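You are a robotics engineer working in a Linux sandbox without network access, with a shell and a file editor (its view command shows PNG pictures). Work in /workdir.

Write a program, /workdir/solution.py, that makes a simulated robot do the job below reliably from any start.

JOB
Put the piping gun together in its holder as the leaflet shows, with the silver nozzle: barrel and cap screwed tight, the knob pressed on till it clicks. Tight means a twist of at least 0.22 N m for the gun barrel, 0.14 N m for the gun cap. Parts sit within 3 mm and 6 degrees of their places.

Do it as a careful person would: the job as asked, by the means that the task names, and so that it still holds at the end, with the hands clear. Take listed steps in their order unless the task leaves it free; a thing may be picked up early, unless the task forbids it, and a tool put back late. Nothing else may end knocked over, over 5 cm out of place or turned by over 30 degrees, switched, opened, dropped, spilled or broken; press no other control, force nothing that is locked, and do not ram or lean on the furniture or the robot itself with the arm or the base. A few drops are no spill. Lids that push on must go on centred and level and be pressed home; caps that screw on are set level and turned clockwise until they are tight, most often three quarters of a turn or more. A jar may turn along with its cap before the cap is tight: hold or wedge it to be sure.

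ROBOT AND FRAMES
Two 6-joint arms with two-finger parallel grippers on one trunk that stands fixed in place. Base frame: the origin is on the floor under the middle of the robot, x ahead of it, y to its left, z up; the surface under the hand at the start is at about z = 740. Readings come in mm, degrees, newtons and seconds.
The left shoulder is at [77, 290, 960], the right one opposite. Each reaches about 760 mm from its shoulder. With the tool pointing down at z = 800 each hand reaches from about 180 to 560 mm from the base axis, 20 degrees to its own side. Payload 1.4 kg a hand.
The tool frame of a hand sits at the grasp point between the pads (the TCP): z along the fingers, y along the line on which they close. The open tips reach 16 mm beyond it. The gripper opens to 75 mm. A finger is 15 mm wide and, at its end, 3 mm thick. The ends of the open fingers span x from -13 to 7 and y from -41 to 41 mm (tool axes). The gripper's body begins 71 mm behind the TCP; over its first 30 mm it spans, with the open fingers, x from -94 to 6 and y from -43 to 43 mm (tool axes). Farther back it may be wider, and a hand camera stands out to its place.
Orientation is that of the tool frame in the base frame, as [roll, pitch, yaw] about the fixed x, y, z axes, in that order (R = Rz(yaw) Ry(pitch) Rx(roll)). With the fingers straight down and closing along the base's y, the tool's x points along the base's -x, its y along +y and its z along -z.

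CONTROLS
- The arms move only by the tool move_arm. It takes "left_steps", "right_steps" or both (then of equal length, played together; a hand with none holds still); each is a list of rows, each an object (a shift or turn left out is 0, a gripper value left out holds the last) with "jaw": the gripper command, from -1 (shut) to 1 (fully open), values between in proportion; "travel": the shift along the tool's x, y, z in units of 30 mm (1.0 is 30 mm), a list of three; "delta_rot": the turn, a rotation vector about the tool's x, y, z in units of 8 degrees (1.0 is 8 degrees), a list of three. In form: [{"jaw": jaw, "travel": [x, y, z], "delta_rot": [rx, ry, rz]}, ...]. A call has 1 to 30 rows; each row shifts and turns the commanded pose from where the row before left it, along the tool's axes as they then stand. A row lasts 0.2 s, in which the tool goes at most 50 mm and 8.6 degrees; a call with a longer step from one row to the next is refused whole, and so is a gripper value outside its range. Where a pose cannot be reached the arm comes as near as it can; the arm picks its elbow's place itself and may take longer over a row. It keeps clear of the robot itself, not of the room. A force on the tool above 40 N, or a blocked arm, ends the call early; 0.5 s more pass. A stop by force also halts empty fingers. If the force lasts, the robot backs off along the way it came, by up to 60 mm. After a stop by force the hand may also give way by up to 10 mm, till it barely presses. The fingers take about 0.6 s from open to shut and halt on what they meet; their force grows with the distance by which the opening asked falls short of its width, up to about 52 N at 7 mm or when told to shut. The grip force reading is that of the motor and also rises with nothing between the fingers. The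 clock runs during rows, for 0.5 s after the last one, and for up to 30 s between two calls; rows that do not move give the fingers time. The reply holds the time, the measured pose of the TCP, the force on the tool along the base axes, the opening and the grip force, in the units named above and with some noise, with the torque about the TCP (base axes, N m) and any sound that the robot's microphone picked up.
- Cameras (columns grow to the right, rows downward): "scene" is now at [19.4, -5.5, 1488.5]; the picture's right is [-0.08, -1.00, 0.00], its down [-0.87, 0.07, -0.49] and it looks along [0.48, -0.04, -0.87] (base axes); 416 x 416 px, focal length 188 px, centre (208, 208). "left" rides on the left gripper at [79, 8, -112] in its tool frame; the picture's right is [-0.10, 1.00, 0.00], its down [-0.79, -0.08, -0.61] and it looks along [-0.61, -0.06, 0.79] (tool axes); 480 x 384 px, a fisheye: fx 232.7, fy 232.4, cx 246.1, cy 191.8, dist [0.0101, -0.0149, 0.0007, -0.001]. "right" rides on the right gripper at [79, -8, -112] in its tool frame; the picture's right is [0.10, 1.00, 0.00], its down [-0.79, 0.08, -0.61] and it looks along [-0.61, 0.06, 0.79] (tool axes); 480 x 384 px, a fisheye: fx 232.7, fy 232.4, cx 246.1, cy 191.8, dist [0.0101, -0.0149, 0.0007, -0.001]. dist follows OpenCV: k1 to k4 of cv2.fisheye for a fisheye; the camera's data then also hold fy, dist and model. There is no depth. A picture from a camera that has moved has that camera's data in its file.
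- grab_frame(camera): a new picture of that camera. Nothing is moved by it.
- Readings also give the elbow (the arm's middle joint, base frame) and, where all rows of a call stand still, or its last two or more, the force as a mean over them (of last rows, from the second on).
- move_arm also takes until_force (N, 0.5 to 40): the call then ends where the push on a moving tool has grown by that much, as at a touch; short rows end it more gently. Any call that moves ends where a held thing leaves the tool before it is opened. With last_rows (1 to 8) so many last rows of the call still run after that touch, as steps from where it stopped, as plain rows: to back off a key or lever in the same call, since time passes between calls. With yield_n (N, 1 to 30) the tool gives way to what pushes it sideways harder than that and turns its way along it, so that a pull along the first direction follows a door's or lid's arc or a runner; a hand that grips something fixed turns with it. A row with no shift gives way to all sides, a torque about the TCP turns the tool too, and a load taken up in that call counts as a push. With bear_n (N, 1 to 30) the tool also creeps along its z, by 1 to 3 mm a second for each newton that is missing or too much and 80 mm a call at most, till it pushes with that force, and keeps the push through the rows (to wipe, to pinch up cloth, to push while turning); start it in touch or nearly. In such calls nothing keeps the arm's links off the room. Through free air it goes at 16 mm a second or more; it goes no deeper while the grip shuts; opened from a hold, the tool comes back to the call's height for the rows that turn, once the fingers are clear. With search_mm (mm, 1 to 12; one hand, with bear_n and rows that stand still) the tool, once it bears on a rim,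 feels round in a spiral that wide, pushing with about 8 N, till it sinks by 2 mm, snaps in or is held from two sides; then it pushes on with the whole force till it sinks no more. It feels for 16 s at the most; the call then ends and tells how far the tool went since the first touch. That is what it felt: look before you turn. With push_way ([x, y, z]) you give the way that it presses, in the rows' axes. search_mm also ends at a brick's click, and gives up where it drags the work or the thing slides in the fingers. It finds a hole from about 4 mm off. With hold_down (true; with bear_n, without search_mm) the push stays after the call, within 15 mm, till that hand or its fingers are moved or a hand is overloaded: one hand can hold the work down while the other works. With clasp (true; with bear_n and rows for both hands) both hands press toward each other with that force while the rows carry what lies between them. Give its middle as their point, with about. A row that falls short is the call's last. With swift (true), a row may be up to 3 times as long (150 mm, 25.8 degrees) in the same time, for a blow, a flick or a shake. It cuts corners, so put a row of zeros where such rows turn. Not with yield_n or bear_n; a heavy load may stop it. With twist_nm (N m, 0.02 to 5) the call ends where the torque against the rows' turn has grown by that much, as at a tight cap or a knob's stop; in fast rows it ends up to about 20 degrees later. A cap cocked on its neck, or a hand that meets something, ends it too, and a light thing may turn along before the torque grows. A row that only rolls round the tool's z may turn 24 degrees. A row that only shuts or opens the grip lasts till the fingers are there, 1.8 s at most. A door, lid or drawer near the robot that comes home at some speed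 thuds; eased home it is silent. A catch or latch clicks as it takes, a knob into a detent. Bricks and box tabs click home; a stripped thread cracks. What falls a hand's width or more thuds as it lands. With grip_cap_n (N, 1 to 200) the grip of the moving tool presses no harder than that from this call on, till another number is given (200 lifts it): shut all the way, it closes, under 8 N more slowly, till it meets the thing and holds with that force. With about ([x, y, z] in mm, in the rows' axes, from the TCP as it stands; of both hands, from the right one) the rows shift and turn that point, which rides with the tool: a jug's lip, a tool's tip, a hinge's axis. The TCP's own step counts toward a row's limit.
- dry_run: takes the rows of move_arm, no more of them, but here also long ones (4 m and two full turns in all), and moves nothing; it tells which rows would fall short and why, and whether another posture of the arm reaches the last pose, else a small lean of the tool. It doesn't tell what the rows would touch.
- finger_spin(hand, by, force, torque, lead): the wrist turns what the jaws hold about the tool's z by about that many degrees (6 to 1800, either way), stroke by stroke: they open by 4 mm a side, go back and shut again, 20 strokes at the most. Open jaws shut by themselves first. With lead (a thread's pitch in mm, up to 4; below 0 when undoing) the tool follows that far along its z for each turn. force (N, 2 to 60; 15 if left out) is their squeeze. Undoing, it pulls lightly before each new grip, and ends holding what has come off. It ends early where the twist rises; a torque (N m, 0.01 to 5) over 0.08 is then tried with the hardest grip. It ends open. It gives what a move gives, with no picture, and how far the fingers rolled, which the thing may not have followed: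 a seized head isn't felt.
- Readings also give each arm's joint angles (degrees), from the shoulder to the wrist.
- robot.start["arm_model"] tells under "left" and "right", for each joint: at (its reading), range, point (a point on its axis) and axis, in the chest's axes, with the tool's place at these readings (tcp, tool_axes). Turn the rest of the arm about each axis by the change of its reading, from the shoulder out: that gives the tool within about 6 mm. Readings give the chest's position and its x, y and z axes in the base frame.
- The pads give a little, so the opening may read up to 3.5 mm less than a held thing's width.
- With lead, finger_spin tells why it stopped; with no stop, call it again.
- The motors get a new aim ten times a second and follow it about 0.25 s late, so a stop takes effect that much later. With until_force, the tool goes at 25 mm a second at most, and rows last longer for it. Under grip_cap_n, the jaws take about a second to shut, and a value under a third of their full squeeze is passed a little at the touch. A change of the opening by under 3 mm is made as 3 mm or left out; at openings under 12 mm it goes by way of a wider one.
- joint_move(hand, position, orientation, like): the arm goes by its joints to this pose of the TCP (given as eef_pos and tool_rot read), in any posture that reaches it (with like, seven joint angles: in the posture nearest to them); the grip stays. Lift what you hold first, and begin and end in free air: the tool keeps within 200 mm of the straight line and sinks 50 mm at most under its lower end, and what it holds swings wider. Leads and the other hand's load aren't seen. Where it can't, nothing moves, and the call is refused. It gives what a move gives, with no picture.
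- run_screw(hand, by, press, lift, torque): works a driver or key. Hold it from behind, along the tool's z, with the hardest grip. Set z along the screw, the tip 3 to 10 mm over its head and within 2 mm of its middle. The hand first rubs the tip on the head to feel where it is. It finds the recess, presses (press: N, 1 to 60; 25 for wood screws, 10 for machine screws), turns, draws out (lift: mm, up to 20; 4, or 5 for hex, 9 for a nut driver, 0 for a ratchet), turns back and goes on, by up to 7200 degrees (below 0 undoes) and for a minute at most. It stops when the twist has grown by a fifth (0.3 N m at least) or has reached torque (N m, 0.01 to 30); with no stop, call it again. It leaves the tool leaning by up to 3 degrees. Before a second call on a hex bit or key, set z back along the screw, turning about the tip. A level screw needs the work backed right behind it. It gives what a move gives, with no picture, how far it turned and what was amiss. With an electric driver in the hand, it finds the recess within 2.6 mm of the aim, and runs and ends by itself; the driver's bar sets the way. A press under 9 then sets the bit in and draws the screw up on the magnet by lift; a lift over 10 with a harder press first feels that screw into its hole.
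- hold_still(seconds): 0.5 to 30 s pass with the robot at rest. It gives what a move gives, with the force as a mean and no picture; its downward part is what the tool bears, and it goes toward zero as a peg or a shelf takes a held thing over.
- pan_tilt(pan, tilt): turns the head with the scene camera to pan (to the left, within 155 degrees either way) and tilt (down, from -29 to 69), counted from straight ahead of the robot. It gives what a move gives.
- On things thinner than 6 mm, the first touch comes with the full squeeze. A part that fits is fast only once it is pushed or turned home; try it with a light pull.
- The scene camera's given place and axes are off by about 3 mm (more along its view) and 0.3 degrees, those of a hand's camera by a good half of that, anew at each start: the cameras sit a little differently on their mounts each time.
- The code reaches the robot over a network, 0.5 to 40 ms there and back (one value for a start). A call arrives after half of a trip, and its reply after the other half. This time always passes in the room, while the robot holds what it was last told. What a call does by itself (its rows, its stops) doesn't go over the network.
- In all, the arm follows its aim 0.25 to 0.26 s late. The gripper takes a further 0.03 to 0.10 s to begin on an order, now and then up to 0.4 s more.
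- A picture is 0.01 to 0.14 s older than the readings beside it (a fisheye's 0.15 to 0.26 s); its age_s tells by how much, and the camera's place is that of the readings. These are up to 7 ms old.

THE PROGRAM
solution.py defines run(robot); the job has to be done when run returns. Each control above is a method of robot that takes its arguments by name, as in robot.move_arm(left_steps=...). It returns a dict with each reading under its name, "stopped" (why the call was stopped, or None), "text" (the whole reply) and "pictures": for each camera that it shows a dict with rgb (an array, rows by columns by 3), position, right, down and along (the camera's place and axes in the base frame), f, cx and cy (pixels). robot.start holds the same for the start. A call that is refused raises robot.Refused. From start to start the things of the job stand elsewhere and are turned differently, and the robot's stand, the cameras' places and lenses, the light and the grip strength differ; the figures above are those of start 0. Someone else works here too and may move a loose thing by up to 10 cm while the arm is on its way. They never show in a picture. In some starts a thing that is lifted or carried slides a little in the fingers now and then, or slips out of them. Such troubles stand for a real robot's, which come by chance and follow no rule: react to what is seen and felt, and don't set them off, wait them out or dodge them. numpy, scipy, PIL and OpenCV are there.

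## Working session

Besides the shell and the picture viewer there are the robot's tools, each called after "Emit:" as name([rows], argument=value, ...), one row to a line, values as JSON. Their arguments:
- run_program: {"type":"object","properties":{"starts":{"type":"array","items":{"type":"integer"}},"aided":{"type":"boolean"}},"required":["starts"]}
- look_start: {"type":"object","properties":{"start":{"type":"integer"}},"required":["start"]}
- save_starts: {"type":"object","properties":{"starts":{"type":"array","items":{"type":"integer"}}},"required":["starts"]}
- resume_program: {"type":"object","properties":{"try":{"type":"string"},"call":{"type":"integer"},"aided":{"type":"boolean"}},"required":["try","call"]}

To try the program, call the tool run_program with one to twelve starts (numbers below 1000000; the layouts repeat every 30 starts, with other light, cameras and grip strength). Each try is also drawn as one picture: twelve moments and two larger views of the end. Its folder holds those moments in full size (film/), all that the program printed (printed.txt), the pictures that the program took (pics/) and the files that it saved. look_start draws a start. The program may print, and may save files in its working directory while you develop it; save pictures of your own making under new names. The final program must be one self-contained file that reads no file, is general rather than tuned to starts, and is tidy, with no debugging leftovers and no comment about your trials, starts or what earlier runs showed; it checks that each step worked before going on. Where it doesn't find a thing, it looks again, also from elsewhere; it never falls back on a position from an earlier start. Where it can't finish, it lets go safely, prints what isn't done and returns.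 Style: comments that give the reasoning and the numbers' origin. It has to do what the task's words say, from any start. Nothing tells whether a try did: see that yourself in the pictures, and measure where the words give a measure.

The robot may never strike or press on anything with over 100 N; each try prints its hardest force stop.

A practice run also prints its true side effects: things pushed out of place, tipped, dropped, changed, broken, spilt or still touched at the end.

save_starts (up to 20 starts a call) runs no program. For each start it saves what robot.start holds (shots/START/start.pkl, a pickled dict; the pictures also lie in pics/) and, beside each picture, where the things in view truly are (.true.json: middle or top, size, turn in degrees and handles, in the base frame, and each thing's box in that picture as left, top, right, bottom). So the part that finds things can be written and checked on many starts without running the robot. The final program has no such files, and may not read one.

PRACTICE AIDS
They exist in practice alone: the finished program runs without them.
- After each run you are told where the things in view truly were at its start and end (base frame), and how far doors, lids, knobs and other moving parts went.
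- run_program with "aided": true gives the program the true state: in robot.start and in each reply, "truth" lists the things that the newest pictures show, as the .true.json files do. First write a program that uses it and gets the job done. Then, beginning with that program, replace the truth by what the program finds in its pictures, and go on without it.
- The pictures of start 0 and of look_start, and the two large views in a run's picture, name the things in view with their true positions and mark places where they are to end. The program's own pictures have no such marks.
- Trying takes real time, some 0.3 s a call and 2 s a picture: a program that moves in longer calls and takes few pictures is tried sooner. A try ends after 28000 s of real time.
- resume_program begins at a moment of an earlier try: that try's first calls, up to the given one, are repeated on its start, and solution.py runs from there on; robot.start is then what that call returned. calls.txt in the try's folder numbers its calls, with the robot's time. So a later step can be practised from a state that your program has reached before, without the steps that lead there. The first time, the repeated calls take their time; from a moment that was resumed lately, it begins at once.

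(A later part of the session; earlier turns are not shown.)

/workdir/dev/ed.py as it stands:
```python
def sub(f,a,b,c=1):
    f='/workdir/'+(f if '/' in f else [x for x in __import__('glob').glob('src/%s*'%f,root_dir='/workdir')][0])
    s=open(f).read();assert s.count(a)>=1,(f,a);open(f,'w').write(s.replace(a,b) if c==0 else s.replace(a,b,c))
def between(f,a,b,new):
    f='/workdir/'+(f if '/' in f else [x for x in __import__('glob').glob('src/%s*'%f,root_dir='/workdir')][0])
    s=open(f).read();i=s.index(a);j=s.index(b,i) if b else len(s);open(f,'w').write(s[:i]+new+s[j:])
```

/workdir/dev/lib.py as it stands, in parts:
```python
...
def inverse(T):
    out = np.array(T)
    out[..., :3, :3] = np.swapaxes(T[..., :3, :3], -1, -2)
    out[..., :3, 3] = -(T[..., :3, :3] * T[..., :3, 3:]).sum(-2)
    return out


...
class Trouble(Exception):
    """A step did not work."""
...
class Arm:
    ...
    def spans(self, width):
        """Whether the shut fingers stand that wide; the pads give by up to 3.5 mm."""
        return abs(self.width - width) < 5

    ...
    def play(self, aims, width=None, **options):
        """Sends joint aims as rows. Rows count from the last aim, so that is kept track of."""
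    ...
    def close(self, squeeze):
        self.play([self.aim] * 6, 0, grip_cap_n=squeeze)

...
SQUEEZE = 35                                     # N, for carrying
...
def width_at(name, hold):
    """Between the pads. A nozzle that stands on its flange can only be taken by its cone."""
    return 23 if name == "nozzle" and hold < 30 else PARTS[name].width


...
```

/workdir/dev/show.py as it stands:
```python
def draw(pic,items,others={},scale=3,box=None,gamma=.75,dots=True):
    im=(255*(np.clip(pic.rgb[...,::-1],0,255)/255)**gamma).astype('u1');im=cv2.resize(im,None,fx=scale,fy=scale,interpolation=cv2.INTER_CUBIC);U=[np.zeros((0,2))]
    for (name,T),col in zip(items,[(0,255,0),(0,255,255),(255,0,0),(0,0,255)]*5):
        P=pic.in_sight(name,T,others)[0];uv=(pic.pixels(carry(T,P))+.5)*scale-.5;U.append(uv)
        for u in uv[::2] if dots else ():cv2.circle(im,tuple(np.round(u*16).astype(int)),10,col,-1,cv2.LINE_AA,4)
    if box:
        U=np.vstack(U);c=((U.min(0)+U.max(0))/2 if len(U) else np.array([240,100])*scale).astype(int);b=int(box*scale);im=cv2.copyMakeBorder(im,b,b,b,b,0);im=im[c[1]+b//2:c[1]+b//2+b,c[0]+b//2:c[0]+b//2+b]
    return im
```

```bash
cd /workdir && cat src/80_job.py
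```

```text
# ---------------------------------------------------------------- the parts

@dataclass
class Part:
    """Heights are those of its lower end over the table, from the sizes of what lies below it."""
    width: float         # between the pads
    holds: tuple         # z on the part at which it may be pinched, the best first
    clear: float         # height at which it clears the gun so far
    entry: float         # height at which its close fit begins
    rest: float          # height at which it is let go
    seat: float          # height when it is home
    slack: float = 3.5   # by how much it may stop short of rest and still count as in
    proof: float = .33   # share of its edges that shows it to be there; less for white on white
    lifts: tuple = ()    # further holds, good only for laying it down in another way
    twist: float = 0     # N m to tighten it to: over twice what is asked, for the reading is rough


# In the leaflet's order. The nozzle is let go where the fingers meet the collar, its tip in the hole.
PARTS = {
    "collar": Part(49, (19.5,), 58, 58, 50, 50, lifts=(10,)),
    "nozzle": Part(39, (32,), 72, 56, 52.5, 21.5, slack=9, proof=.25, lifts=(14,)),
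    "barrel": Part(40, (62, 76, 45), 72, 72, 64, 55, proof=.24, lifts=(20,), twist=.5),
    "plunger": Part(12, (116,), 145, 145, 57.5, 57.5, proof=.22, lifts=(85, 55, 35)),
    "cap": Part(52, (12.5,), 193, 178, 142, 133, lifts=(7,), twist=.36),
    "sleeve": Part(23, (13,), 193, 193, 151, 151),
    "knob": Part(34, (15,), 193, 193, 184, 183.5),
}
# Parts that are open at one end: a radius inside that mouth, one on its rim, and whether it faces up.
MOUTHS = {"collar": (18, 24.5, True), "cap": (17, 23.5, False), "knob": (2, 9, False)}
SQUEEZE = 35                                     # N, for carrying
NUDGE = 70                                       # mm of a push that begins 15 mm behind the part
THREAD_LEAD = 3                                  # mm a turn, on both threads
PARKED = np.array([-50., 0, 100, 70, 90, 0])     # out to the side, clear of the head's view
# Leans of the fingers against a part's axis. At 20 degrees the arm reaches farther than with the
# fingers straight down, and the hand's camera still sees the holder; a lying part needs more.
PITCHES = (20, 30, 10, 0, -15, -30, -45, -55, -65, 40, 50, 60, 70, 80, 90)


@dataclass
class Grip:
    arm: Arm
    tool: np.ndarray
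    hold: float          # z on the part
    width: float         # to which the fingers open for it


def is_parked(arm):
    return np.abs(arm.q - PARKED).max() <= 3


def pinch(hold, pitch):
    """The tool's pose in a part's frame."""
    return shift(0, 0, hold) @ turn(1, -pitch) @ DOWN @ shift(-PINCH)


def width_at(name, hold):
    """Between the pads. A nozzle that stands on its flange can only be taken by its cone."""
    return 23 if name == "nozzle" and hold < 30 else PARTS[name].width


def can_shut(name, hold, pitch):
    """Whether the fingers shut there without meeting a wider piece, such as the plunger's head."""
    width = width_at(name, hold)
    balls = finger_balls(width)
    points = carry(pinch(hold, pitch), balls[:, :3])
    return all((distance_from(points, shift(centre), half, True) > balls[:, 3] + 4).all()
               for centre, half, _ in SHAPES[name].blocks if 2 * half[0] > width + 10)


def spins(name):
    """Turns about its axis that leave a part looking the same."""
    return turn(2, np.arange(0, 360, 60 if name == "collar" else 10))


def opening(name, gap=11):
    return min(75, PARTS[name].width + 2 * gap)


def world_doubt(pose, about, *deviations):
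    """A covariance given in the base's axes about a point, in the thing's own frame."""
    A = adjoint(inverse(pose) @ shift(about))
    return A @ spread(*deviations) @ A.T


def grid(reach, step, first=X, second=Y):
    d = np.arange(-reach, reach + step / 2, step)
    return shift((d[:, None, None] * first + d[:, None] * second).reshape(-1, 3))


# ---------------------------------------------------------------- looking about

class Scout:
    """Moves the arms about the bench and keeps its picture of the bench up to date."""

    def __init__(self, robot):
        self.robot = robot
        self.arms = [Arm(robot, name) for name in SIDE]
        self.bench = Bench()
        self.places = self.bench.places
        self.done = []               # the parts that are home and fast
        self.eyes = []               # the places from which the hands have looked
        self.rng = np.random.default_rng(0)

    def missing(self):
        return [name for name in PARTS if name not in self.done]

    def home(self, z):
        return self.places["holder"] @ shift(0, 0, z)

    def off_axis(self, pose):
        return norm((pose - self.places["holder"])[:2, 3])

    # ---- moving

    def travel(self, arm, tool, width=None):
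        """Takes an arm round all obstacles to a pose; the other one makes way first."""
        for other in self.arms:
            if other is not arm:
                self.park(other)
        self.move(arm, arm.model.angles(tool), width)

    def move(self, arm, goal, width=None):
        if joint_room(goal) < 0:
            raise Trouble("the pose is out of the arm's reach")
        arm.anchor()
        arm.glide(self.bench.route(arm, goal, max(arm.width, width or 0)), width=width)

    def park(self, arm):
        if not is_parked(arm):
            self.move(arm, PARKED)

    # ---- the head's camera

    def overview(self, pan=0, tilt=56):
        self.robot.pan_tilt(pan=pan, tilt=tilt)
        return Colours(Picture(self.robot.grab_frame(camera="scene")["pictures"]["scene"]),
                       norm((map_cells() - (420, 0)) / (220, 330)) < 1)      # in front of the robot

    def first_survey(self):
        for arm in self.arms:                # nothing is known yet, but the way out is level and high
            arm.anchor()
            arm.glide([PARKED])
        for pan, tilt in ((0, 56), (15, 48), (-15, 64)):
            view = self.overview(pan, tilt)
            self.bench.map_table(*view.table_top())
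            view.keep_to(self.bench.open_cells)
            found = view.candidates("holder")
            if found and found[0][0] > .6:
                break
        else:
            raise Trouble("the holder is not in sight")
        holder = view.picture.fit("holder", found[0][1], spread(3, 3, .1, .01, .01, 6), {},
                                  reaches=(1.5,) * 3).pose
        self.places["holder"] = holder = shift(*holder[:2, 3], TABLE) @ turn(2, heading(holder[:3, 0]))
        for arm in self.arms:
            arm.model.allow_for(holder, spread(4, 4, 1, .2, .2, 1))
        self.sort_out(view)
        self.bench.fence_off()

    def survey(self):
        for arm in self.arms:
            self.park(arm)
        return self.sort_out(self.overview())

    def leave_out_gun(self, view):
        view.keep_to(self.bench.open_cells & ~self.bench.foreign)
        for name in ("holder", *self.done):
            view.seen &= ~view.outline(name, self.places[name], 3)

    def sort_out(self, view):
        """Notes where the loose parts and all other things are; gives each part's likely poses."""
        self.leave_out_gun(view)
        found = view.assign(self.missing(), self.places["holder"])
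        self.places.update({name: options[0][1] for name, options in found.items()})
        covered = view.table_top()[1] & self.bench.open_cells
        for name, pose in self.places.items():
            covered &= ~Picture.lookup(view.outline(name, pose, 9), view.cell_pixels)
        self.bench.map_clutter(ndimage.binary_opening(covered, iterations=2))
        return found

    # ---- the hands' cameras

    def viewpoints(self, arm, target, spot, count, tilt=0, pitches=(-5, 45)):
        """Tool poses with the target near a spot (mean, scatter) of the tool's frame."""
        azimuth = heading(target - SHOULDER * [1, arm.side, 1])
        yaw, pitch, roll = self.rng.uniform((-80, pitches[0], -tilt), (80, pitches[1], tilt), (count, 3)).T
        return (shift(target) @ turn(2, azimuth + yaw) @ turn(0, roll) @ turn(1, -pitch) @ DOWN
                @ shift(-np.add(spot[0], self.rng.uniform(-1, 1, (count, 3)) * spot[1])))

    def look_at(self, target, distance, name, pitches=(-25, 45), facing=Z):
        """Takes the nearer hand to where nothing but the named part blocks its view of a point.

        Gives that arm, or None if neither gets there.
        """
        options = []
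        for arm in self.arms:
            tools = self.viewpoints(arm, target, ((15, 0, distance), (5, 5, 15)), 120, pitches=pitches)
            eyes = carry(tools, arm.model.mount[:3, 3])
            gap = self.bench.gaps(np.linspace(eyes, target, 12)[:-2], name).min(0)
            cost = (self.bench.costs(arm, tools, 0, 75, least=20) + 4 * ramp(gap, 35, 0)
                    + angle_between(eyes - target, facing) * norm(facing) / 30
                    + sum(3 * ramp(norm(eyes - eye), 110, 40) for eye in self.eyes[-2:])    # a new side
                    + norm(target - SHOULDER * [1, arm.side, 1]) / 100)
            options.append((-cost.min(), arm, tools[cost.argmin()]))
        merit, arm, tool = best(options)
        if merit == -np.inf:
            return None
        self.travel(arm, tool, 75)
        self.eyes.append(carry(tool, arm.model.mount[:3, 3]))
        return arm

    def check_on_holder(self, arm, picture, search=False):
        """Corrects the arm's calibration, and with it the picture's pose, by the holder in it."""
        holder, start = self.places["holder"], None
        others = {**self.places, arm.holds: arm.load} if arm.holds else self.places
        if search:
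            a = np.arange(-13, 13.1)
            sweep = (turn(0, a)[:, None] @ turn(1, a)).reshape(-1, 4, 4)
            start = best(picture.best_of("holder", picture.pose @ turn(2, roll) @ sweep
                                         @ inverse(picture.pose) @ holder, others)
                         for roll in (-6, -3, 0, 3, 6))[1]
        A = adjoint(inverse(holder) @ picture.pose)
        fit = picture.fit("holder", holder, 4 * A @ arm.model.camera_doubt(arm.q) @ A.T, others, start,
                          (6, 4, 3, 2, 2, 1.5) if search else (4, 3, 2, 1.5))
        if fit.score < .38:
            return False
        A = adjoint(inverse(fit.pose) @ picture.pose)
        arm.model.learn(arm.q, holder @ inverse(fit.pose) @ picture.pose, A.T @ fit.information @ A)
        picture.pose = arm.model.camera(arm.q)[0]
        return True

    def calibrate(self, arm):
        """Looks at the holder from six sides, each the one that the arm is least sure of."""
        target, good = carry(self.places["holder"], 35 * Z), 0
        for _ in range(14):
            spot = ((5, 0, 150), (10, 10, 20)) if good == 0 else ((15, 0, 135), (30, 55, 45))
            tools = self.viewpoints(arm, target, spot, 80, tilt=20 * (good > 0))
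            cost = self.bench.costs(arm, tools, 0, 75, least=45 if good < 2 else 25)
            postures = arm.model.angles(tools)
            for k in np.flatnonzero(cost < np.inf) if good else ():
                cost[k] = .3 * cost[k] - np.log(np.linalg.det(arm.model.camera_doubt(postures[k])))
            if cost.min() == np.inf:
                continue
            self.travel(arm, tools[cost.argmin()], 75)
            good += self.check_on_holder(arm, arm.look(), search=True)
            if good == 6:
                return
        raise Trouble(f"the {arm.name} hand's camera does not make out the holder")

    def fit_at_rest(self, picture, name, guess, reach, turns=(0,), propped=False):
        """Fits a resting part, which may be off the guess by reach and by these turns."""
        middle = shift(middle_of(name, guess))
        start = best(picture.best_of(name, grid(reach, 2) @ middle @ turn(2, a) @ inverse(middle) @ guess,
                                     self.places) for a in turns)[1]
        height, tilt = (8, 8) if propped else (1.5, .6)
        doubt = world_doubt(start, middle_of(name, start), 5, 5, height, tilt, tilt, 8)
        fit = picture.fit(name, start, doubt, self.places, reaches=(6, 5, 4) * propped + (4, 3, 2, 2, 1.5))
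        if name == "nozzle" and is_lying(start):     # its flanks, a third of its edges, mirror the table
            fit.score *= 1.5
        return fit

    def judge(self, view, name, guess, propped=False):
        """(Merit, fit, overlap with its colour) for one way in which a part might rest."""
        picture = view.picture
        turns = (-5, 0, 5) if is_lying(guess) else range(0, 60, 6) if name == "collar" else (0,)
        fit = self.fit_at_rest(picture, name, guess, 8, turns, propped)
        overlap = view.match(name, fit.pose, view.tint(name), reach=1)[0]
        merit = fit.score + .5 * overlap - .12 * propped         # a freer fit always gains a little
        if name in MOUTHS:                                       # the outline hardly tells the ends apart
            inner, outer, mouth_up = MOUTHS[name]
            facing = top_toward(name, fit.pose, picture.pose[:3, 3])
            hollow = picture.hollow(fit.pose, inner, outer, length_of(name) * (facing > 0))
            merit -= .4 * ramp(abs(facing), .2, .4) * abs(hollow - ((facing > 0) == mouth_up))
        return merit, fit, overlap

    def is_neighbour(self, view, name, fit, overlap):
        """Whether another loose part that was seen at that place fits its colour or its edges better."""
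        pixels = view.pixels(carry(fit.pose, skin(name)))
        rivals = [(other, pose) for other, pose in self.places.items()
                  if other != name and other in self.missing()
                  and Picture.lookup(view.outline(other, pose, 6), pixels).mean() > .5]
        return any(view.match(other, pose, view.tint(other))[0] > overlap
                   or self.fit_at_rest(view.picture, other, pose, 10).score > fit.score
                   for other, pose in rivals)

    def recognise(self, picture, name, target):
        """The pose of a loose part near a point, if its edges, its colour and its surroundings agree."""
        view = Colours(picture, self.bench.open_cells)
        self.leave_out_gun(view)
        by_colour = [pose for _, pose in ranked(way for ways in view.patches(name, 10) for way in ways)
                     if norm(middle_of(name, pose) - target) < 80]
        pixel = picture.pixels(middle_of(name, by_colour[0]) if by_colour else target)

        def at_pixel(way):
            middle = middle_of(name, way)
            return shift(picture.on_level(pixel, middle[2]) - middle) @ way

        by_edges = ranked(picture.best_of(name, grid(24, 2) @ at_pixel(way), self.places)
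                          for way in resting_poses(name, 15))
        guesses = ([pose for pose in by_colour if is_lying(pose)][:4] + [pose for _, pose in by_edges[:3]]
                   + [pose for pose in by_colour if not is_lying(pose)][:4])
        options = [self.judge(view, name, guess) for guess in guesses]
< truncated lines 305-510 >
...aces[name])
        loose = [other for other in self.places if other not in ("holder", name, *self.done)]
        for other in sorted(loose, key=lambda other: norm(middle_of(other, self.places[other]) - here))[:2]:
            pose = self.places.pop(other)
            helps = self.choose_grip(name)
            self.places[other] = pose
            if helps and self.choose_grip(other):
                return other

    def plan_nudge(self, name):
        """The arm, its pose with shut fingers behind a part, and the way that gives the part most room."""
        middle, body = middle_of(name, self.places[name]), carry(self.places[name], skin(name)[::20])
        options = [(-np.inf, None, None, None)]
        for way in turn(2, np.arange(0, 360, 15))[:, :3, 0]:
            slid = body + np.linspace(0, NUDGE - 15, 6)[:, None, None] * way
            gaps = self.bench.gaps(slid, name).min(1)
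            if gaps.min() < gaps[0] - 3 or not on_map(self.bench.open_cells, middle + 2 * NUDGE * way):
                continue
            behind = (*(middle + way * (((body - middle) @ way).min() - 15))[:2], TABLE + 7)
            for arm in self.arms:
                tools = self.viewpoints(arm, behind, ((2, 0, 16), 0), 60, tilt=15, pitches=(-40, 30))
                cost = np.max([self.bench.costs(arm, shift(k * NUDGE * way) @ tools, 45, 0, ("table", name))
                               for k in (0, .5, 1)] + [self.bench.costs(arm, tools, 45, 0, ("table",))], 0)
                options.append((gaps[-1] / 5 - cost.min(), arm, tools[cost.argmin()], way))
        return best(options)[1:]

    # ---- picking and placing

    def make_room(self, name):
        """For a part that no grip takes: lays aside another one, or else pushes it out of its corner."""
        other = self.in_the_way(name)
        if other and self.inspect(other):
            return self.put_down(self.pick(other))
        arm, tool, way = self.plan_nudge(name)
        if arm:
            self.travel(arm, shift(0, 0, 45) @ tool, 0)
            arm.slide(shift(0, 0, 8) @ tool)
            arm.settle(tool, within=2, height=2)
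            arm.push(NUDGE * way, rows=15)
            arm.push(-10 * way)
            arm.rise(45)

    def pick(self, name):
        part, grip = PARTS[name], self.choose_grip(name)
        if not grip:
            self.make_room(name)
            raise Trouble(f"the {name} was where no grip takes it")
        arm, tool = grip.arm, grip.tool
        hold = Z * carry(inverse(self.places[name]) @ tool, PINCH)
        self.travel(arm, shift(0, 0, 45) @ tool, grip.width)
        # It may be moved while the hand is on its way, so it is measured again at the last moment.
        for height in (18, 0):
            before = self.places[name]
            fit = self.fit_at_rest(arm.look(), name, before, 6)
            if fit.score < part.proof:
                raise Trouble(f"the {name} is no longer there")
            self.places[name] = fit.pose
            tool = shift(carry(fit.pose, hold) - carry(before, hold)) @ tool
            if height:
                arm.slide(shift(0, 0, height) @ tool)
        arm.push(arm.miss(tool, PINCH) * (.8, .8, 1) + Z, rows=4)
        arm.settle(tool, within=1, height=1.2)
        arm.close(SQUEEZE)
        if not arm.spans(width_at(name, grip.hold)):
            raise Trouble(f"the fingers have not got the {name}")
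        held = inverse(arm.tool) @ self.places.pop(name)
        arm.holds, arm.span = name, width_at(name, grip.hold)
        arm.taken = arm.held = shift(-Y * carry(held, hold)[1]) @ held     # the fingers centre it
        arm.rise(45)
        self.measure_load(arm, arm.look())
        return arm

    def let_go(self, arm):
        name = arm.holds
        arm.open(opening(name, 7))
        self.places[name], arm.holds = arm.load, None
        arm.rise(45)

    def put_down(self, arm):
        name = arm.holds
        poses = self.parkings(arm, name, arm.held) + self.parkings(arm, name, arm.held, drop=10)
        if not poses:
            raise Trouble(f"there is no place to put the {name} down")
        pose = next((pose for pose in poses if self.direct_grip(name, pose)), poses[0])
        self.travel(arm, shift(0, 0, 45) @ pose @ inverse(arm.held))
        self.measure_load(arm, arm.look())
        arm.slide(shift(0, 0, 10) @ pose @ inverse(arm.held))
        arm.sink(pose @ inverse(arm.held), PINCH, np.inf, 2)
        self.let_go(arm)

    def tool_for(self, arm, z):
        """The tool's pose that has the held part on the gun's axis, with the least turn."""
        spin = heading((inverse(self.home(z)) @ arm.load)[:3, 0])
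        if arm.holds == "collar":
            spin -= wrap(spin, 60)
        return self.home(z) @ turn(2, spin) @ inverse(arm.held)

    def take_aim(self, arm, z):
        """One picture gives both the holder and the held part, so the arm's own errors drop out."""
        for _ in range(2):
            arm.slide(self.tool_for(arm, z))
            before, picture = arm.load, arm.look()
            self.check_on_holder(arm, picture)
            self.measure_load(arm, picture)
            if norm((arm.load - before)[:2, 3]) < 2.5:
                return

    def lower(self, arm, tool):
        """Lowers the held part on to the gun; tells whether it went in as far as that pose."""
        part, foot = PARTS[arm.holds], arm.held[:3, 3]
        for radius in (0, 2.5, 5):
            if radius:
                arm.rub(radius)
                arm.relax()
            if arm.sink(tool, foot, part.entry - part.rest - 3, 3.5) < part.slack:
                return True
            if norm(arm.miss(tool, foot)[:2]) > 4:           # it is not on the rim but beside it
                break
        return False

    def put_on(self, arm):
        name, part = arm.holds, PARTS[arm.holds]
        for either in self.arms:             # only a click from now on tells that this part is home
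            either.heard = ""
        tools, cost = self.approaches(arm, name, arm.held)
        if cost.min() == np.inf:
            self.put_down(arm)
            raise Trouble(f"the {name} has to be taken anew")
        self.travel(arm, shift(0, 0, part.clear + 20 - part.rest) @ tools[cost.argmin()])
        self.take_aim(arm, part.clear + 14)
        # If it lands on a rim, it is tried again a little off: the chamfers catch about 1.5 mm.
        # The camera is less sure of how far ahead the part is than of how far aside.
        facing = turn(2, heading(self.home(0)[:3, 3] - carry(arm.tool, arm.model.mount[:3, 3])))
        for ahead, aside in ((0, 0), (0, 0), (1.8, 0), (-1.8, 0), (0, 1.4), (0, -1.4), (3.5, 0), (-3.5, 0)):
            self.take_aim(arm, part.entry + 8)
            if self.lower(arm, shift(carry(facing, (ahead, aside, 0))) @ self.tool_for(arm, part.rest)):
                self.let_go(arm)
                return
            arm.relax()
            arm.rise(max(0, TABLE + part.entry + 8 - arm.load[2, 3]))
        arm.rise(part.clear + 12 - part.entry)
        self.put_down(arm)
        raise Trouble(f"the {name} does not go in")

    # ---- fastening

    def plan_stroke(self, name):
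        """The arm, its poses 7.5 degrees apart round a part on the gun, and the one to come down to.

        A part that screws wants the longest easy turn. The knob wants the least lean: its 18 N bend
        the wrist by a third of the lean, and from 12 degrees on the arm counts as blocked.
        """
        options, hold = [], {"barrel": 76, "cap": 11.5, "knob": 15}[name]
        for arm in self.arms:
            azimuth = heading(self.places["holder"][:3, 3] - SHOULDER * [1, arm.side, 1])
            for pitch in (15, 25, 35, 45):
                tools = (shift(self.home(PARTS[name].seat)[:3, 3])
                         @ turn(2, azimuth - np.arange(-90, 91, 7.5)) @ pinch(hold, pitch))
                cost = self.bench.costs(arm, tools, 8, opening(name), (name, *self.done))
                above = self.bench.costs(arm, tools, 40, opening(name), (name, *self.done))
                labels, count = ndimage.label(cost < 4)
                for run in (labels == k + 1 for k in range(count)):
                    if above[run].min() < np.inf:
                        gain = run.sum() - pitch / 6 if PARTS[name].twist else -pitch / 2
                        options.append((gain - above[run].min() - is_parked(arm),
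                                        arm, tools[run], above[run].argmin()))
        if not options:
            raise Trouble(f"no hand reaches the {name} on the gun")
        return best(options)[1:]

    def twist(self, arm):
        """N m against a clockwise turn: the lesser of what the motors and what their lag tell.

        Turning freely they show 0.07 N m and 0.7 degrees; a degree more takes 0.155 N m or over.
        """
        lever = (arm.tool - self.places["holder"])[:3, 3] / 1000
        felt = (arm.reading("wrist_torque") + np.cross(lever, arm.reading("contact_force")))[2]
        lag = wrap(heading(arm.tool[:3, 1]) - heading(arm.model.tool(arm.aim)[:3, 1]))
        return min(felt - .07, .155 * (lag - .7))

    def swing_round(self, start, first, last):
        """Poses from one clockwise angle about the gun's axis to another, a row apart."""
        axis = shift(self.places["holder"][:3, 3])
        angles = np.linspace(first, last, int(abs(last - first) / 7.6) + 2)[1:]
        return axis @ turn(2, -angles) @ inverse(axis) @ start

    def stroke(self, arm, name, start, sweep, step, squeeze, limit):
        """Grips and turns a part until the sweep ends or the twist passes the limit, and lets go."""
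        arm.settle(start, within=1.5, height=2.5, tries=3)
        arm.close(squeeze)
        if not arm.spans(PARTS[name].width):
            raise Trouble(f"the fingers have not got the {name}")
        angle = twist = 0
        while angle < sweep and twist < limit:
            # The hand follows the thread down and bears on it with 2 N, so that it takes.
            drop, ahead = arm.miss(start, PINCH)[2] + TRAIL, min(sweep, angle + step)
            arm.follow(shift(0, 0, -drop) @ self.swing_round(start, angle, ahead), arm.give(-2 * Z, PINCH))
            angle, twist = ahead, self.twist(arm)
        arm.open(opening(name, 8))
        return angle, twist

    def screw(self, arm, name, tools, middle):
        """Runs it down with a grip so light that the pads slip at the stop, then tightens it slowly."""
        part, sweep = PARTS[name], 7.5 * (len(tools) - 1)
        angle, left, snug = 7.5 * middle, 1.5 * 360 * (part.rest - part.seat) / THREAD_LEAD, False
        while left > 0:
            arm.follow(self.swing_round(tools[0], angle, 0))
            if snug:
                angle, twist = self.stroke(arm, name, tools[0], min(sweep, 50), 2, 45, part.twist)
            else:
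                angle, twist = self.stroke(arm, name, tools[0], sweep, 15, 18, .12)
            if snug and twist >= part.twist:
                arm.follow(self.swing_round(tools[0], angle, 7.5 * middle))
                return
            left, snug = left - angle, twist >= .12
        raise Trouble(f"the {name}'s thread does not take")

    def press(self, arm, tool):
        """Pushes the knob down the rod, 2 N harder each time, until it is heard to click."""
        arm.settle(tool, within=1, height=1.5)
        arm.close(200)
        start = arm.q
        for force in range(4, 31, 2):
            arm.play([start + arm.give(-force * Z, PINCH)] * 2)
            if any(sound in either.heard for sound in ("snap", "click") for either in self.arms):
                arm.open(opening("knob", 8))
                return
        raise Trouble("the knob does not click")

    def fasten(self, name):
        arm, tools, middle = self.plan_stroke(name)
        self.travel(arm, shift(0, 0, 40) @ tools[middle], opening(name))
        self.check_on_holder(arm, arm.look())
        arm.slide(tools[middle])
        if name == "knob":
            self.press(arm, tools[middle])
        else:
            self.screw(arm, name, tools, middle)
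        arm.rise(40)
        return arm

    # ---- the steps in their order

    def recover(self, name):
        """After a trouble: notes a lost load, opens empty fingers and takes the hands up."""
        for arm in self.arms:
            if not is_parked(arm):
                arm.mishaps.append(arm.q)
                if arm.holds:
                    arm.play([arm.q] * 3)
                    if not arm.spans(arm.span):
                        self.places[arm.holds], arm.holds = arm.load, None
                if not arm.holds:
                    arm.open(max(opening(name), arm.width + 12))
                on_gun = arm.holds and self.off_axis(arm.load) < 15
                arm.rise(max(10, TABLE + PARTS[name].clear + 20 - arm.load[2, 3]) if on_gun else 45)
                if arm.holds not in (None, name):
                    self.put_down(arm)

    def add(self, name):
        part = PARTS[name]
        loose = part.seat + 2.5 if name == "nozzle" else part.rest + 4
        arm = next((arm for arm in self.arms if arm.holds), None)
        near_gun = not arm and name in self.places and self.off_axis(self.places[name]) < 40
        if not (near_gun and self.confirm(name, loose)):     # an earlier attempt may have left it there
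            if not arm:
                self.find(name)
                arm = self.pick(name)
            self.put_on(arm)
            if not self.confirm(name, loose, arm):
                raise Trouble(f"the {name} does not sit on the gun")
        if part.twist or name == "knob":
            if not self.confirm(name, part.seat + 2.5, self.fasten(name)):
                raise Trouble(f"the {name} is not home")
        self.places[name] = self.home(part.seat)
        self.done.append(name)

    def assemble(self):
        self.first_survey()
        for arm in self.arms:
            self.calibrate(arm)
        for name in PARTS:
            for attempt in range(10):
                try:
                    if attempt:
                        self.recover(name)
                    self.add(name)
                    print(f"The {name} is in place.")
                    break
                except (Trouble, self.robot.Refused) as trouble:
                    print(f"Trouble: {trouble}.")
            else:
                raise Trouble(f"the {name} could not be fitted")

    def withdraw(self):
        for name in self.missing()[:1]:
            with suppress(Trouble, self.robot.Refused):
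                self.recover(name)
        for arm in self.arms:
            try:
                if arm.holds:
                    self.put_down(arm)
            except (Trouble, self.robot.Refused):        # then straight down, on whatever is there
                arm.sink(shift(0, 0, TABLE - arm.load[2, 3]) @ arm.tool, PINCH, np.inf, 2)
                self.let_go(arm)
        for arm in self.arms:
            self.park(arm)
```

```bash
cd /workdir && sed -n 300,515p src/80_job.py; cat src/90_run.py
```

```text
        by_edges = ranked(picture.best_of(name, grid(24, 2) @ at_pixel(way), self.places)
                          for way in resting_poses(name, 15))
        guesses = ([pose for pose in by_colour if is_lying(pose)][:4] + [pose for _, pose in by_edges[:3]]
                   + [pose for pose in by_colour if not is_lying(pose)][:4])
        options = [self.judge(view, name, guess) for guess in guesses]
        if name in MOUTHS:
            options.append(self.judge(view, name, best(options)[1].pose @ end_for_end(name)))
        if by_colour and best(options)[1].score < .42:
            tint = view.tint(name)
            propped = ranked(view.match(name, at_pixel(way), tint) for way in propped_poses(name))
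            options += [self.judge(view, name, guess, propped=True)
                        for guess in [pose for _, pose in propped[:12]] + [self.places[name]]]
        _, fit, overlap = best(options)
        if (fit.score < .3 or overlap < .4 or view.table_around(name, fit.pose) < .3
                or self.is_neighbour(view, name, fit, overlap)):
            return None
        if name != "barrel":
            return fit.pose
        (merit, pose), (other, _) = ranked(
            (end.score + picture.last_line(end.pose, self.places) / 2, end.pose)
            for end in (fit, self.fit_at_rest(picture, name, fit.pose @ end_for_end(name), 2)))
        return pose if merit - other > .06 else None

    def inspect(self, name):
        """Measures from close by where a loose part is and which way up; tells whether it is there.

        If it does not rest as the parts are laid out, two views have to agree. Of a short part that
        lies, the second has to show an end: the nozzle's mouth, else the one toward the robot.
        """
        facing, seen = Z, False
        for look in range(5):
            guess = self.places[name]
            target = middle_of(name, guess)
            arm = self.look_at(target, 85 + .6 * length_of(name), name, facing=facing)
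            pose = arm and self.recognise(arm.look(), name, target)
            if pose is None:
                if look and not seen:
                    break
                continue
            self.places[name], axis = pose, pose[:3, 2]
            agree = norm(middle_of(name, pose) - target) < 8 and angle_between(axis, guess[:3, 2]) < 15
            telling = name not in MOUTHS or abs(top_toward(name, pose, self.eyes[-1])) > .4
            if as_laid_out(name, pose) or seen and agree and telling:
                return True
            seen = True
            if is_lying(pose) and name in ("nozzle", *MOUTHS):
                facing = Z + axis * (1 if name == "nozzle" else -1.5 * np.sign(axis[0]))
        return False

    def search(self, name):
        """Likely poses of a part: by the head's camera, then by the hands' over each patch of the table."""
        last = self.places.get(name)
        for _, pose in self.survey().get(name, [])[:2]:
            yield pose
        if last is not None and self.off_axis(last) > 40:
            yield shift(0, 0, min(0, TABLE + 20 - last[2, 3])) @ last
        for offset in ((90, 0), (60, -190), (60, 190), (-130, -190), (-130, 190), (-130, 0)):
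            arm = self.look_at(self.home(0)[:3, 3] + (*offset, 0), 190, name, pitches=(-10, 20))
            if not arm:
                continue
            view = Colours(arm.look(), self.bench.open_cells)
            self.leave_out_gun(view)
            for _, pose in view.assign(self.missing(), self.places["holder"]).get(name, [])[:1]:
                yield pose

    def find(self, name):
        for pose in self.search(name):
            self.places[name] = pose
            if self.inspect(name):
                return
        raise Trouble(f"the {name} is nowhere to be seen")

    def measure_load(self, arm, picture):
        """Updates the held part's pose in the hand.

        Its weight, or a push from below, slides it up or down but hardly swings it about the pads.
        The camera cannot well tell a swing from a shift, so the fit is told as much.
        """
        name, tool = arm.holds, picture.pose @ inverse(arm.model.lens())
        if not arm.spans(arm.span):
            raise Trouble(f"the {name} has slipped out")
        A, up = adjoint(inverse(arm.taken) @ shift(PINCH)), unit(tool[2, :3] * (1, 0, 1))
        slide = A @ np.r_[3 * up, 0, 0, 0]
        doubt = A @ spread(2.5, 1.5, 2.5, 1, 1.5, 1) @ A.T + np.outer(slide, slide)
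        slid = picture.best_of(name, tool @ shift(np.outer(np.arange(-9, 9.1, 1.5), up)) @ arm.taken, {})[1]
        fits = [picture.fit(name, tool @ arm.taken, doubt, {}, start) for start in (tool @ arm.held, slid)]
        fit = max(fits, key=lambda fit: fit.score)
        if fit.score > .3:
            arm.held = inverse(tool) @ fit.pose

    def measure_on_gun(self, arm, name):
        """Looks for a part on the gun's axis; notes its pose and tells whether it is there."""
        picture, part = arm.look(), PARTS[name]
        self.check_on_holder(arm, picture)
        heights = np.arange(part.seat - 3, (part.rest if part.twist else part.seat) + 10)
        start = picture.best_of(name, self.home(0) @ shift(np.outer(heights, Z)), self.places)[1]
        fit = picture.fit(name, start, world_doubt(start, middle_of(name, start), .7, .7, 1.5, 1.5, 1.5, 3),
                          self.places, reaches=(3, 2, 2, 1.5))
        there = fit.score > part.proof and (name != "nozzle" or picture.steel_in(self.places["collar"]))
        if there:
            self.places[name] = fit.pose
        return there

    def sits(self, name, highest):
        """Whether the part, as last measured, stands on the gun's axis no higher than that."""
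        pose = self.places[name]
        return (self.off_axis(pose) < 2.5 and angle_between(pose[:3, 2], Z) < 4
                and pose[2, 3] - TABLE < highest)

    def confirm(self, name, highest, arm=None):
        """Whether pictures show it sitting so: from where the arm is, else from two other places."""
        for k in range(arm is None, 3):
            if k:
                top = PARTS[name].seat + length_of(name)
                arm = self.look_at(carry(self.home(top), -10 * Z), 80, name,
                                   pitches=(-15, 10) if name == "nozzle" else (0, 30))
            if arm and self.measure_on_gun(arm, name) and self.sits(name, highest):
                return True
        return False


# ---------------------------------------------------------------- the job

class Job(Scout):

    # ---- choosing grips

    def grips(self, name, pose, pitches, holds, least):
        """(Cost, grip) of the best way to pinch a resting part, for each arm, lean and hold."""
        spun = pose
        if is_lying(pose) and name != "collar":
            spun = pose @ turn(2, heading(pose[2, :2]))      # so that one of the spins closes level
        for arm, pitch, (rank, hold) in product(self.arms, pitches, enumerate(holds)):
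            if not can_shut(name, hold, pitch):
                continue
            tools = spun @ spins(name) @ pinch(hold, pitch)
            tools = tools[(tools[:, 2, 2] < -.45) & (np.abs(tools[:, 2, 1]) < .55)]
            if not len(tools):
                continue
            options = []
            for gap, penalty in ((11, 0), (5, 2.5)):         # the narrow opening is for a tight spot
                # Where the tips would touch the table, they take the part a little higher.
                width = opening(name, gap)
                tips = [(x, y, 16) for x in (-2, 7) for y in (-width / 2 - 3, width / 2 + 3)]
                lift = np.maximum(0, TABLE + 2 - carry(tools, tips)[..., 2].min(1))
                raised = shift(np.outer(lift, Z)) @ tools
                cost = self.bench.costs(arm, raised, 45, width, (name, "table"), least=least)
                cost += np.where(lift < 5, 3 * np.abs(tools[:, 2, 1]) + lift / 3, np.inf)
                options.append((-cost.min() - penalty - rank, Grip(arm, raised[cost.argmin()], hold, width)))
            merit, found = best(options)
            if merit > -np.inf:
                yield -merit + abs(pitch - 20) / 35, found

    def approaches(self, arm, name, held):
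        """Tool poses that hold the part at rest on the gun, and what it costs to get there."""
        part = PARTS[name]
        tools = self.home(part.rest) @ spins(name) @ inverse(held)
        cost = self.bench.costs(arm, tools, part.clear + 20 - part.rest, opening(name, 7),
                                ("holder", name, *self.done))
        # The fingers may come close to the gun, but must not land on it before the part is in.
        balls = finger_balls(part.width)
        gaps = self.bench.distances(carry(shift(0, 0, part.slack) @ tools, balls[:, :3]))
        lands = np.any([gaps[other] < balls[:, 3] for other in ("holder", *self.done)], (0, 2))
        return tools, np.where(lands, np.inf, cost)

    def direct_grip(self, name, pose, least=2):
        """The grip that best takes a part from this pose to the gun, or None."""
        options = [(-cost - self.approaches(grip.arm, name, inverse(grip.tool) @ pose)[1].min(), grip)
                   for cost, grip in self.grips(name, pose, PITCHES, PARTS[name].holds, least)]
        return best([(-np.inf, None)] + options)[1]

    def parkings(self, arm, name, held, drop=0):
        """Poses on the table to which this grip can take the part, or to within drop; the best first."""
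        ways = [(way, is_lying(way) + 9 * (way[2, 2] < -.7)) for way in resting_poses(name, 30)
                if name != "nozzle" or way[2, 2] < .7]                       # its tip is no stand
        # Between the camera and the gripper's body the hand cannot quite turn an upturned part on to
        # its side, but from 12 degrees short of that the part falls there by itself.
        ways += [(way, 4) for way in resting_poses(name, 30, nod=12) if is_lying(way) and name in MOUTHS]
        options = []
        for spot, (way, penalty) in product(self.bench.free_spots(name, (400, 170 * arm.side)), ways):
            poses = shift(*spot, 0) @ way @ turn(2, np.arange(0, 360, 10))
            poses = poses[(poses @ inverse(held))[:, 2, 2] < -.45]
            if len(poses):
                tools = shift(0, 0, drop) @ poses @ inverse(held)
                cost = self.bench.costs(arm, tools, 45 - drop, opening(name), (name, "table"))
                cost += 6 * np.abs(tools[:, 2, 1]) + penalty
                options.append((-cost.min(), poses[cost.argmin()]))
        return [pose for merit, pose in ranked(options)[:12] if merit > -np.inf]

    def choose_grip(self, name):
        """A grip that takes the part to the gun, or else one that lays it down in a better way, or None.

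        The hand's outline is drawn some 4 mm too wide, which is given up where nothing else will do.
        """
        pose, holds, spare = self.places[name], PARTS[name].holds + PARTS[name].lifts, None
        for least in (2, -4):
            grip = self.direct_grip(name, pose, least)
            if grip:
                return grip
            for _, grip in ranked((-cost, grip) for cost, grip in
                                  self.grips(name, pose, range(-165, 181, 15), holds, least))[:16]:
                poses = self.parkings(grip.arm, name, inverse(grip.tool) @ pose)
                if any(self.direct_grip(name, parked) for parked in poses):
                    return grip
                if poses and not spare:
                    spare = grip
        return spare

    def in_the_way(self, name):
        """The loose part without which this one could be taken, or None."""
        here = middle_of(name, self.places[name])
        loose = [other for other in self.places if other not in ("holder", name, *self.done)]
        for other in sorted(loose, key=lambda other: norm(middle_of(other, self.places[other]) - here))[:2]:
            pose = self.places.pop(other)
            helps = self.choose_grip(name)
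            self.places[other] = pose


def run(robot):
    job = Job(robot)
    for step in (job.assemble, job.withdraw):
        try:
            step()
        except Exception as trouble:         # whatever ends the job, the hands are to get clear
            print(f"Stopped: {trouble}.")
    left = job.missing()
    print(f"Not done: {', '.join(left)}." if left else "The piping gun is put together.")
```

```bash
cd /workdir && cat build.sh; cat exp/upt.py; cat exp/res.py; cat exp/drop.py; cat dev/hooks.py
```

```text
#!/bin/bash
# usage: build.sh [exp file | final]
cd /workdir
cat src/[1-8]*.py dev/show.py > dev/lib.py
if [ "$1" = final ]; then cat src/*.py > solution.py
elif [ -n "$1" ]; then cat src/[0-8]*.py $1 dev/show.py dev/hooks.py > solution.py
else cat src/*.py dev/show.py dev/hooks.py > solution.py; fi
python -c "import solution"


def go(job, hold, pitch, arm=None):
    job.find('nozzle');pose=job.places['nozzle'];say('POSE',pose[:3,3].round(),pose[2,2])
    if pose[2,2]>-.7:return None
    opts=[]
    for arm in job.arms:
        tools=pose@spins('nozzle')@pinch(hold,180-pitch)
        tools=np.vstack([tools,pose@spins('nozzle')@pinch(hold,pitch-180)])
        c=job.bench.costs(arm,tools,45,61,('nozzle','table'));opts.append((-c.min(),arm,tools[c.argmin()]))
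    _,arm,tool=best(opts)
    job.travel(arm,shift(0,0,45)@tool,61)
    f=job.fit_at_rest(arm.look(),'nozzle',pose,6);tool=shift(((f.pose-pose)[:3,3])*[1,1,0])@tool
    arm.slide(shift(0,0,18)@tool)
    return arm,tool
def after(job,arm,tag):
    arm.look();say('RESULT',tag,arm.width,truth_of('nozzle'))
def run(robot):
    job = restore(robot,'035_start239',187)
    for sq in (2,6):
        arm,tool=go(job,14,15);arm.push(arm.miss(tool,PINCH),rows=4);arm.settle(tool,1,1.2)
        arm.play([arm.aim]*25,0,grip_cap_n=sq);say('w',arm.width,arm.reading('grip_force'))
        try:
            arm.slide(shift(0,0,12)@arm.tool,speed=4);after(job,arm,'cone %d'%sq);arm.play([arm.aim]*15);after(job,arm,'cone later %d'%sq)
            arm.slide(tool,speed=4)
        except Trouble as e:say('RESULT cone',sq,e)
        arm.open(61);arm.rise(45)
    for pitch in (0,25):
        arm,tool=go(job,25,pitch)
        if pitch==0:arm.slide(shift(0,0,8)@tool)
        arm.sink(shift(0,0,-2)@tool,PINCH,0,2.5);say('tips',carry(arm.tool,[(7,30,16),(-2,30,16),(7,-30,16),(-2,-30,16)])[:,2])
        arm.close(20);say('w',arm.width,arm.reading('grip_force'))
        try:
            arm.relax();arm.slide(shift(0,0,15)@arm.tool,speed=6);after(job,arm,'flange %d'%pitch)
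            arm.slide(shift(0,0,-14)@arm.tool,speed=4)
        except Trouble as e:say('RESULT flange',pitch,e)
        arm.open(61);arm.rise(45)
    arm,tool=go(job,-4,10);arm.play([arm.aim]*3,75);arm.slide(tool);arm.settle(tool,1.5,1)
    way=unit(tool[:3,1]*[1,1,0]);way*=np.sign(way@(job.places['nozzle']-job.places['holder'])[:3,3])
    say('tips',carry(arm.tool,[(7,37,16),(7,-37,16)])[:,2])
    for k in range(4):
        arm.push(way*(32 if k==0 else 15)+Z*(0 if k==0 else 2),rows=4);after(job,arm,'push %d'%k)
    arm.rise(45);after(job,arm,'pushed')


def run(robot):
    for r, n in CASES:
        t = float([l for l in open(f'/workdir/runs/{r}/calls.txt') if l.startswith(f'{n} ')][0].split()[1])
        if abs(t - robot.start['t']) < .3:
            break
    job = restore(robot, r, n)
    for name in job.missing()[:1]:
        for attempt in range(6):
            try:
                if attempt:
                    job.recover(name)
                job.add(name)
                print(f"The {name} is in place.")
                break
            except (Trouble, robot.Refused) as trouble:
                print(f"Trouble: {trouble}.")
    job.withdraw()
CASES=[('035_start239',187),('035_start234',151),('035_start217',261),('035_start212',1061)]

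# ======== experiment: drop each part once
_put_on=Job.put_on
DROPPED=set()
def put_on_drop(s,arm):
    name=arm.holds
    if name in DROPPED:return _put_on(s,arm)
    DROPPED.add(name);rng=np.random.default_rng(int(abs(arm.q).sum()*1000))
    part=PARTS[name];tools,cost=s.approaches(arm,name,arm.held)
    if cost.min()<np.inf and rng.random()<.7:
        goal=arm.model.angles(shift(0,0,part.clear+20-part.rest)@tools[cost.argmin()])
        way=s.bench.route(arm,goal,arm.width);f=rng.uniform(.15,.7)
        arm.glide([arm.q+f*(way[0]-arm.q)])
    say('DROP',name,arm.load[:3,3].round(),'tilt',angle_between(arm.load[:3,2],Z))
    arm.play([arm.aim]*4,opening(name,6),grip_cap_n=200)
    raise Trouble('test drop of the '+name)
Job.put_on=put_on_drop


def run(robot):
    job = Job(robot)
    for step in (job.assemble, job.withdraw):
        try:
            step()
        except (Trouble, robot.Refused) as trouble:
            print(f"Stopped: {trouble}.")
    left = [name for name in PARTS if name not in job.done]
    print(f"Not done: {', '.join(left)}." if left else "The piping gun is put together.")


# ======== dev hooks
import pickle,time,os,zlib
np.set_printoptions(precision=2,suppress=True,linewidth=220)
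LOG=[];PICS={};CUR={'n':0,'t':0,'arm':None,'truth':None}
TRUE=dict(collar='gun collar',nozzle='round nozzle',barrel='gun barrel',plunger='gun plunger',cap='gun cap',sleeve='dose sleeve',knob='gun knob')
import builtins
def say(*a):
    with open('dbg.txt','a') as f:builtins.print('[%d %.0f]'%(CUR['n'],CUR['t']),*[('%.2f'%x if isinstance(x,float) else x) for x in a],file=f)
def print(*a):
    say('PRINT',*a)
    if 'in place' not in str(a[0]):builtins.print(CUR['n'],*a)
class Spy:
    def __init__(s,r): s._r=r;s.start=r.start;s.Refused=r.Refused
    def __getattr__(s,k):
        f=getattr(s._r,k)
        def g(**kw):
            r=f(**kw);CUR['n']+=1;CUR['t']=r.get('t',CUR['t'])
            if k=='grab_frame':CUR['truth']=r.get('truth');CUR['pic']=r['pictures'][kw['camera']];PICS[CUR['n']]=dict(CUR['pic'],truth=CUR['truth'],camera=kw['camera'])
            x={a:b for a,b in r.items() if not a.startswith(('left_','right_','chest','head','right joints','left joints')) and a not in('t','text','pictures','truth','stopped','taken')}
            if k=='dry_run':pass
            elif x or r.get('stopped'):say('!!',k,r.get('stopped'),x)
            elif k=='move_arm' and not r['text'].startswith('t:'):say('!! text',r['text'].split('\nt:')[0][:300])
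            return r
        return g
def truth_of(name):
    t=CUR['truth'];t=t['things'] if isinstance(t,dict) and 'things' in t else t
    for x in t or ():
        if x['name']==TRUE.get(name):return '%s yaw %s tilt %s'%(x['centre'],x['yaw'],x['tilt'])
    return ''
_fit=Picture.fit
def fit(s,name,guess,doubt,others,*a,**k):
    f=_fit(s,name,guess,doubt,others,*a,**k)
    if s.dist is not None:
        d=amounts(inverse(guess)@f.pose)
        if not CUR.get('quiet'):say('  fit',name,f.score,'d',d,'mid',middle_of(name,f.pose).round(1),'tilt %.1f'%angle_between(f.pose[:3,2],Z),truth_of(name))
        LOG.append(dict(kind='fit',n=CUR['n'],name=name,guess=guess,doubt=doubt,others=dict(others),pose=f.pose,score=f.score,cam=s.pose,usable=zlib.compress(s.usable.tobytes())))
    return f
Picture.fit=fit
_play=Arm.play
def play(s,aims,width=None,**k):
    try:_play(s,aims,width,**k)
    finally:
        T=s.load if s.holds else s.tool@shift(PINCH);H=CUR.get('job') and CUR['job'].places.get('holder')
        LOG.append(dict(kind='move',n=CUR['n'],t=CUR['t'],arm=s.name,q=s.q,aim=s.aim,tool=s.tool,holds=s.holds,held=s.held,F=s.reading('contact_force'),M=s.reading('wrist_torque'),w=s.width))
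        if H is not None and H is not False and s.holds and norm((inverse(H)@T)[:2,3])<15:
            L=inverse(H)@T;e=s.lead(s.held[:3,3])
            say('   .',s.holds,L[:3,3].round(1),'tilt',np.degrees(L[:2,2]).round(1),'spin %.1f'%heading(L[:3,0]),'lead',e.round(1),'F',s.reading('contact_force'),'Mz',s.reading('wrist_torque')[2],'w',s.width,s.reading('grip_force'))
Arm.play=play
def traced(cls,names):
    for n in names:
        if hasattr(cls,n):
            def mk(f,n):
                def g(s,*a,**k):
                    say('>',n,*[x.name if isinstance(x,Arm) else x for x in a if isinstance(x,(str,Arm,int,float))])
                    if n=='add':snap()
                    try:
                        r=f(s,*a,**k)
                        if isinstance(r,(bool,np.bool_)):say('<',n,r)
                        if n=='stroke':say('<',n,*r)
                        return r
                    except Trouble as e:say('<',n,'TROUBLE',e);raise
                return g
            setattr(cls,n,mk(getattr(cls,n),n))
traced(Job,'first_survey survey calibrate inspect find pick put_on put_down let_go fasten stroke press confirm recover add make_room'.split());traced(Arm,['rub'])
_match=Colours.match
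def match(s,name,pose,tint,reach=12):
    r=_match(s,name,pose,tint,reach)
    return r
Colours.match=match
_rec=Job.recognise
def rec(s,pic,name,target):
    LOG.append(dict(kind='rec',n=CUR['n'],name=name,target=target,places=dict(s.places),done=list(s.done),cam=pic.pose,usable=zlib.compress(pic.usable.tobytes())))
    CUR['quiet']=True
    try:r=_rec(s,pic,name,target)
    finally:CUR['quiet']=False
    say('  recognise',name,*(['None'] if r is None else [middle_of(name,r).round(1),'tilt %.0f head %.0f'%(angle_between(r[:3,2],Z),heading(r[:3,2]))]),'truth',truth_of(name));return r
Job.recognise=rec
_ta=Colours.table_around
def ta(s,name,pose):
    r=_ta(s,name,pose);say('  around',r,'overlap',s.match(name,pose,s.tint(name),reach=1)[0]);return r
Colours.table_around=ta
_tw=Job.twist
def tw(s,arm):
    t=_tw(s,arm);say('   twist',t,'Mz',arm.reading('wrist_torque')[2],'yaw %.1f'%heading(arm.tool[:3,1]),'lag %.1f'%wrap(heading(arm.tool[:3,1])-heading(arm.model.tool(arm.aim)[:3,1])),carry(inverse(s.places['holder'])@arm.tool,PINCH).round(1),arm.reading('contact_force'),arm.width,arm.reading('grip_force'));return t
Job.twist=tw
_sink=Arm.sink
def sink(s,tool,point,creep,force):
    g=_sink(s,tool,point,creep,force);m=-s.miss(tool,point);c=s.model.camera(s.q)[0][:3,3]-carry(s.tool,point);c=unit(c*[1,1,0])
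    say('  sink',s.holds,s.name,'gap',g,'away %.2f side %.2f'%(-m@c,m@np.cross(Z,c)),'pitch %.0f'%angle_between(s.tool[:3,2],-Z),'Fz',s.reading('contact_force')[2]);return g
Arm.sink=sink
_ml=Job.measure_load
def ml(s,arm,pic):
    h=arm.held;_ml(s,arm,pic);d=amounts(shift(-PINCH)@arm.held@inverse(h)@shift(PINCH));say('  load',arm.holds,'moved',d.round(1),'SLID' if norm(d[:3])>2.5 or norm(d[3:])>3 else '')
Job.measure_load=ml
def snap(tag=''):
    j=CUR['job'];say('SNAP',tag)
    pickle.dump(dict(job={k:v for k,v in j.__dict__.items() if k not in('robot','arms','bench','places')},bench=j.bench.__dict__,arms=[{**{k:v for k,v in a.__dict__.items() if k not in('robot','model','reply')},'reply':{k:v for k,v in a.reply.items() if k!='pictures'},'model':a.model.__dict__} for a in j.arms]),open('snap%d.pkl'%CUR['n'],'wb'))
def restore(robot,run,n):
    d=pickle.load(open('/workdir/runs/%s/snap%d.pkl'%(run,n),'rb'));j=Job.__new__(Job);j.eyes=[];j.__dict__.update(d['job']);j.robot=robot;j.bench=Bench();j.bench.__dict__.update(d['bench']);j.places=j.bench.places;j.arms=[]
    for x in d['arms']:
        a=Arm.__new__(Arm);a.mishaps=[];a.heard="";a.span=0;a.__dict__.update(x);a.robot=robot;a.model=Calibration.__new__(Calibration);a.model.__dict__.update(x['model']);j.arms.append(a)
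    CUR['job']=j;CUR['n']=n;return j
_init=Job.__init__
def init(s,r):_init(s,r);CUR['job']=s
Job.__init__=init
_run=run
def run(robot):
    t0=time.process_time()
    try:_run(Spy(robot))
    finally:
        say('cpu',time.process_time()-t0);j=CUR['job']
        pickle.dump(dict(log=LOG,pics=PICS,bench=j.bench.__dict__,models=[a.model.__dict__ for a in j.arms]),open('log.pkl','wb'))
```

```bash
cd /workdir && PYTHONPATH=dev python - <<'E'
from ed import *
sub('50','''        self.play([self.aim] * 6, 0, grip_cap_n=squeeze)''','''        self.play([self.aim] * (6 if squeeze > 8 else 25), 0, grip_cap_n=squeeze)    # slow under 8 N''')
sub('80','''        arm.close(SQUEEZE)
        if not arm.spans(width_at(name, grip.hold)):
            raise Trouble(f"the fingers have not got the {name}")
        held = inverse(arm.tool) @ self.places.pop(name)
        arm.holds, arm.span = name, width_at(name, grip.hold)
''','''        span = width_at(name, grip.hold)
        arm.close(SQUEEZE if span == part.width else CONE_SQUEEZE)
        if not arm.spans(span):
            raise Trouble(f"the fingers have not got the {name}")
        held = inverse(arm.tool) @ self.places.pop(name)
        arm.holds, arm.span = name, span
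''')
sub('80','''SQUEEZE = 35                                     # N, for carrying
''','''SQUEEZE = 35                                     # N, for carrying
CONE_SQUEEZE = 6                                 # N; more wedges the nozzle's cone out of the pads
''')
E
./build.sh exp/res.py && grep -n "^187 \|^186 " runs/035_start239/calls.txt
```

```text
186:186 288.9 s move_arm
187:187 290.3 s move_arm
```

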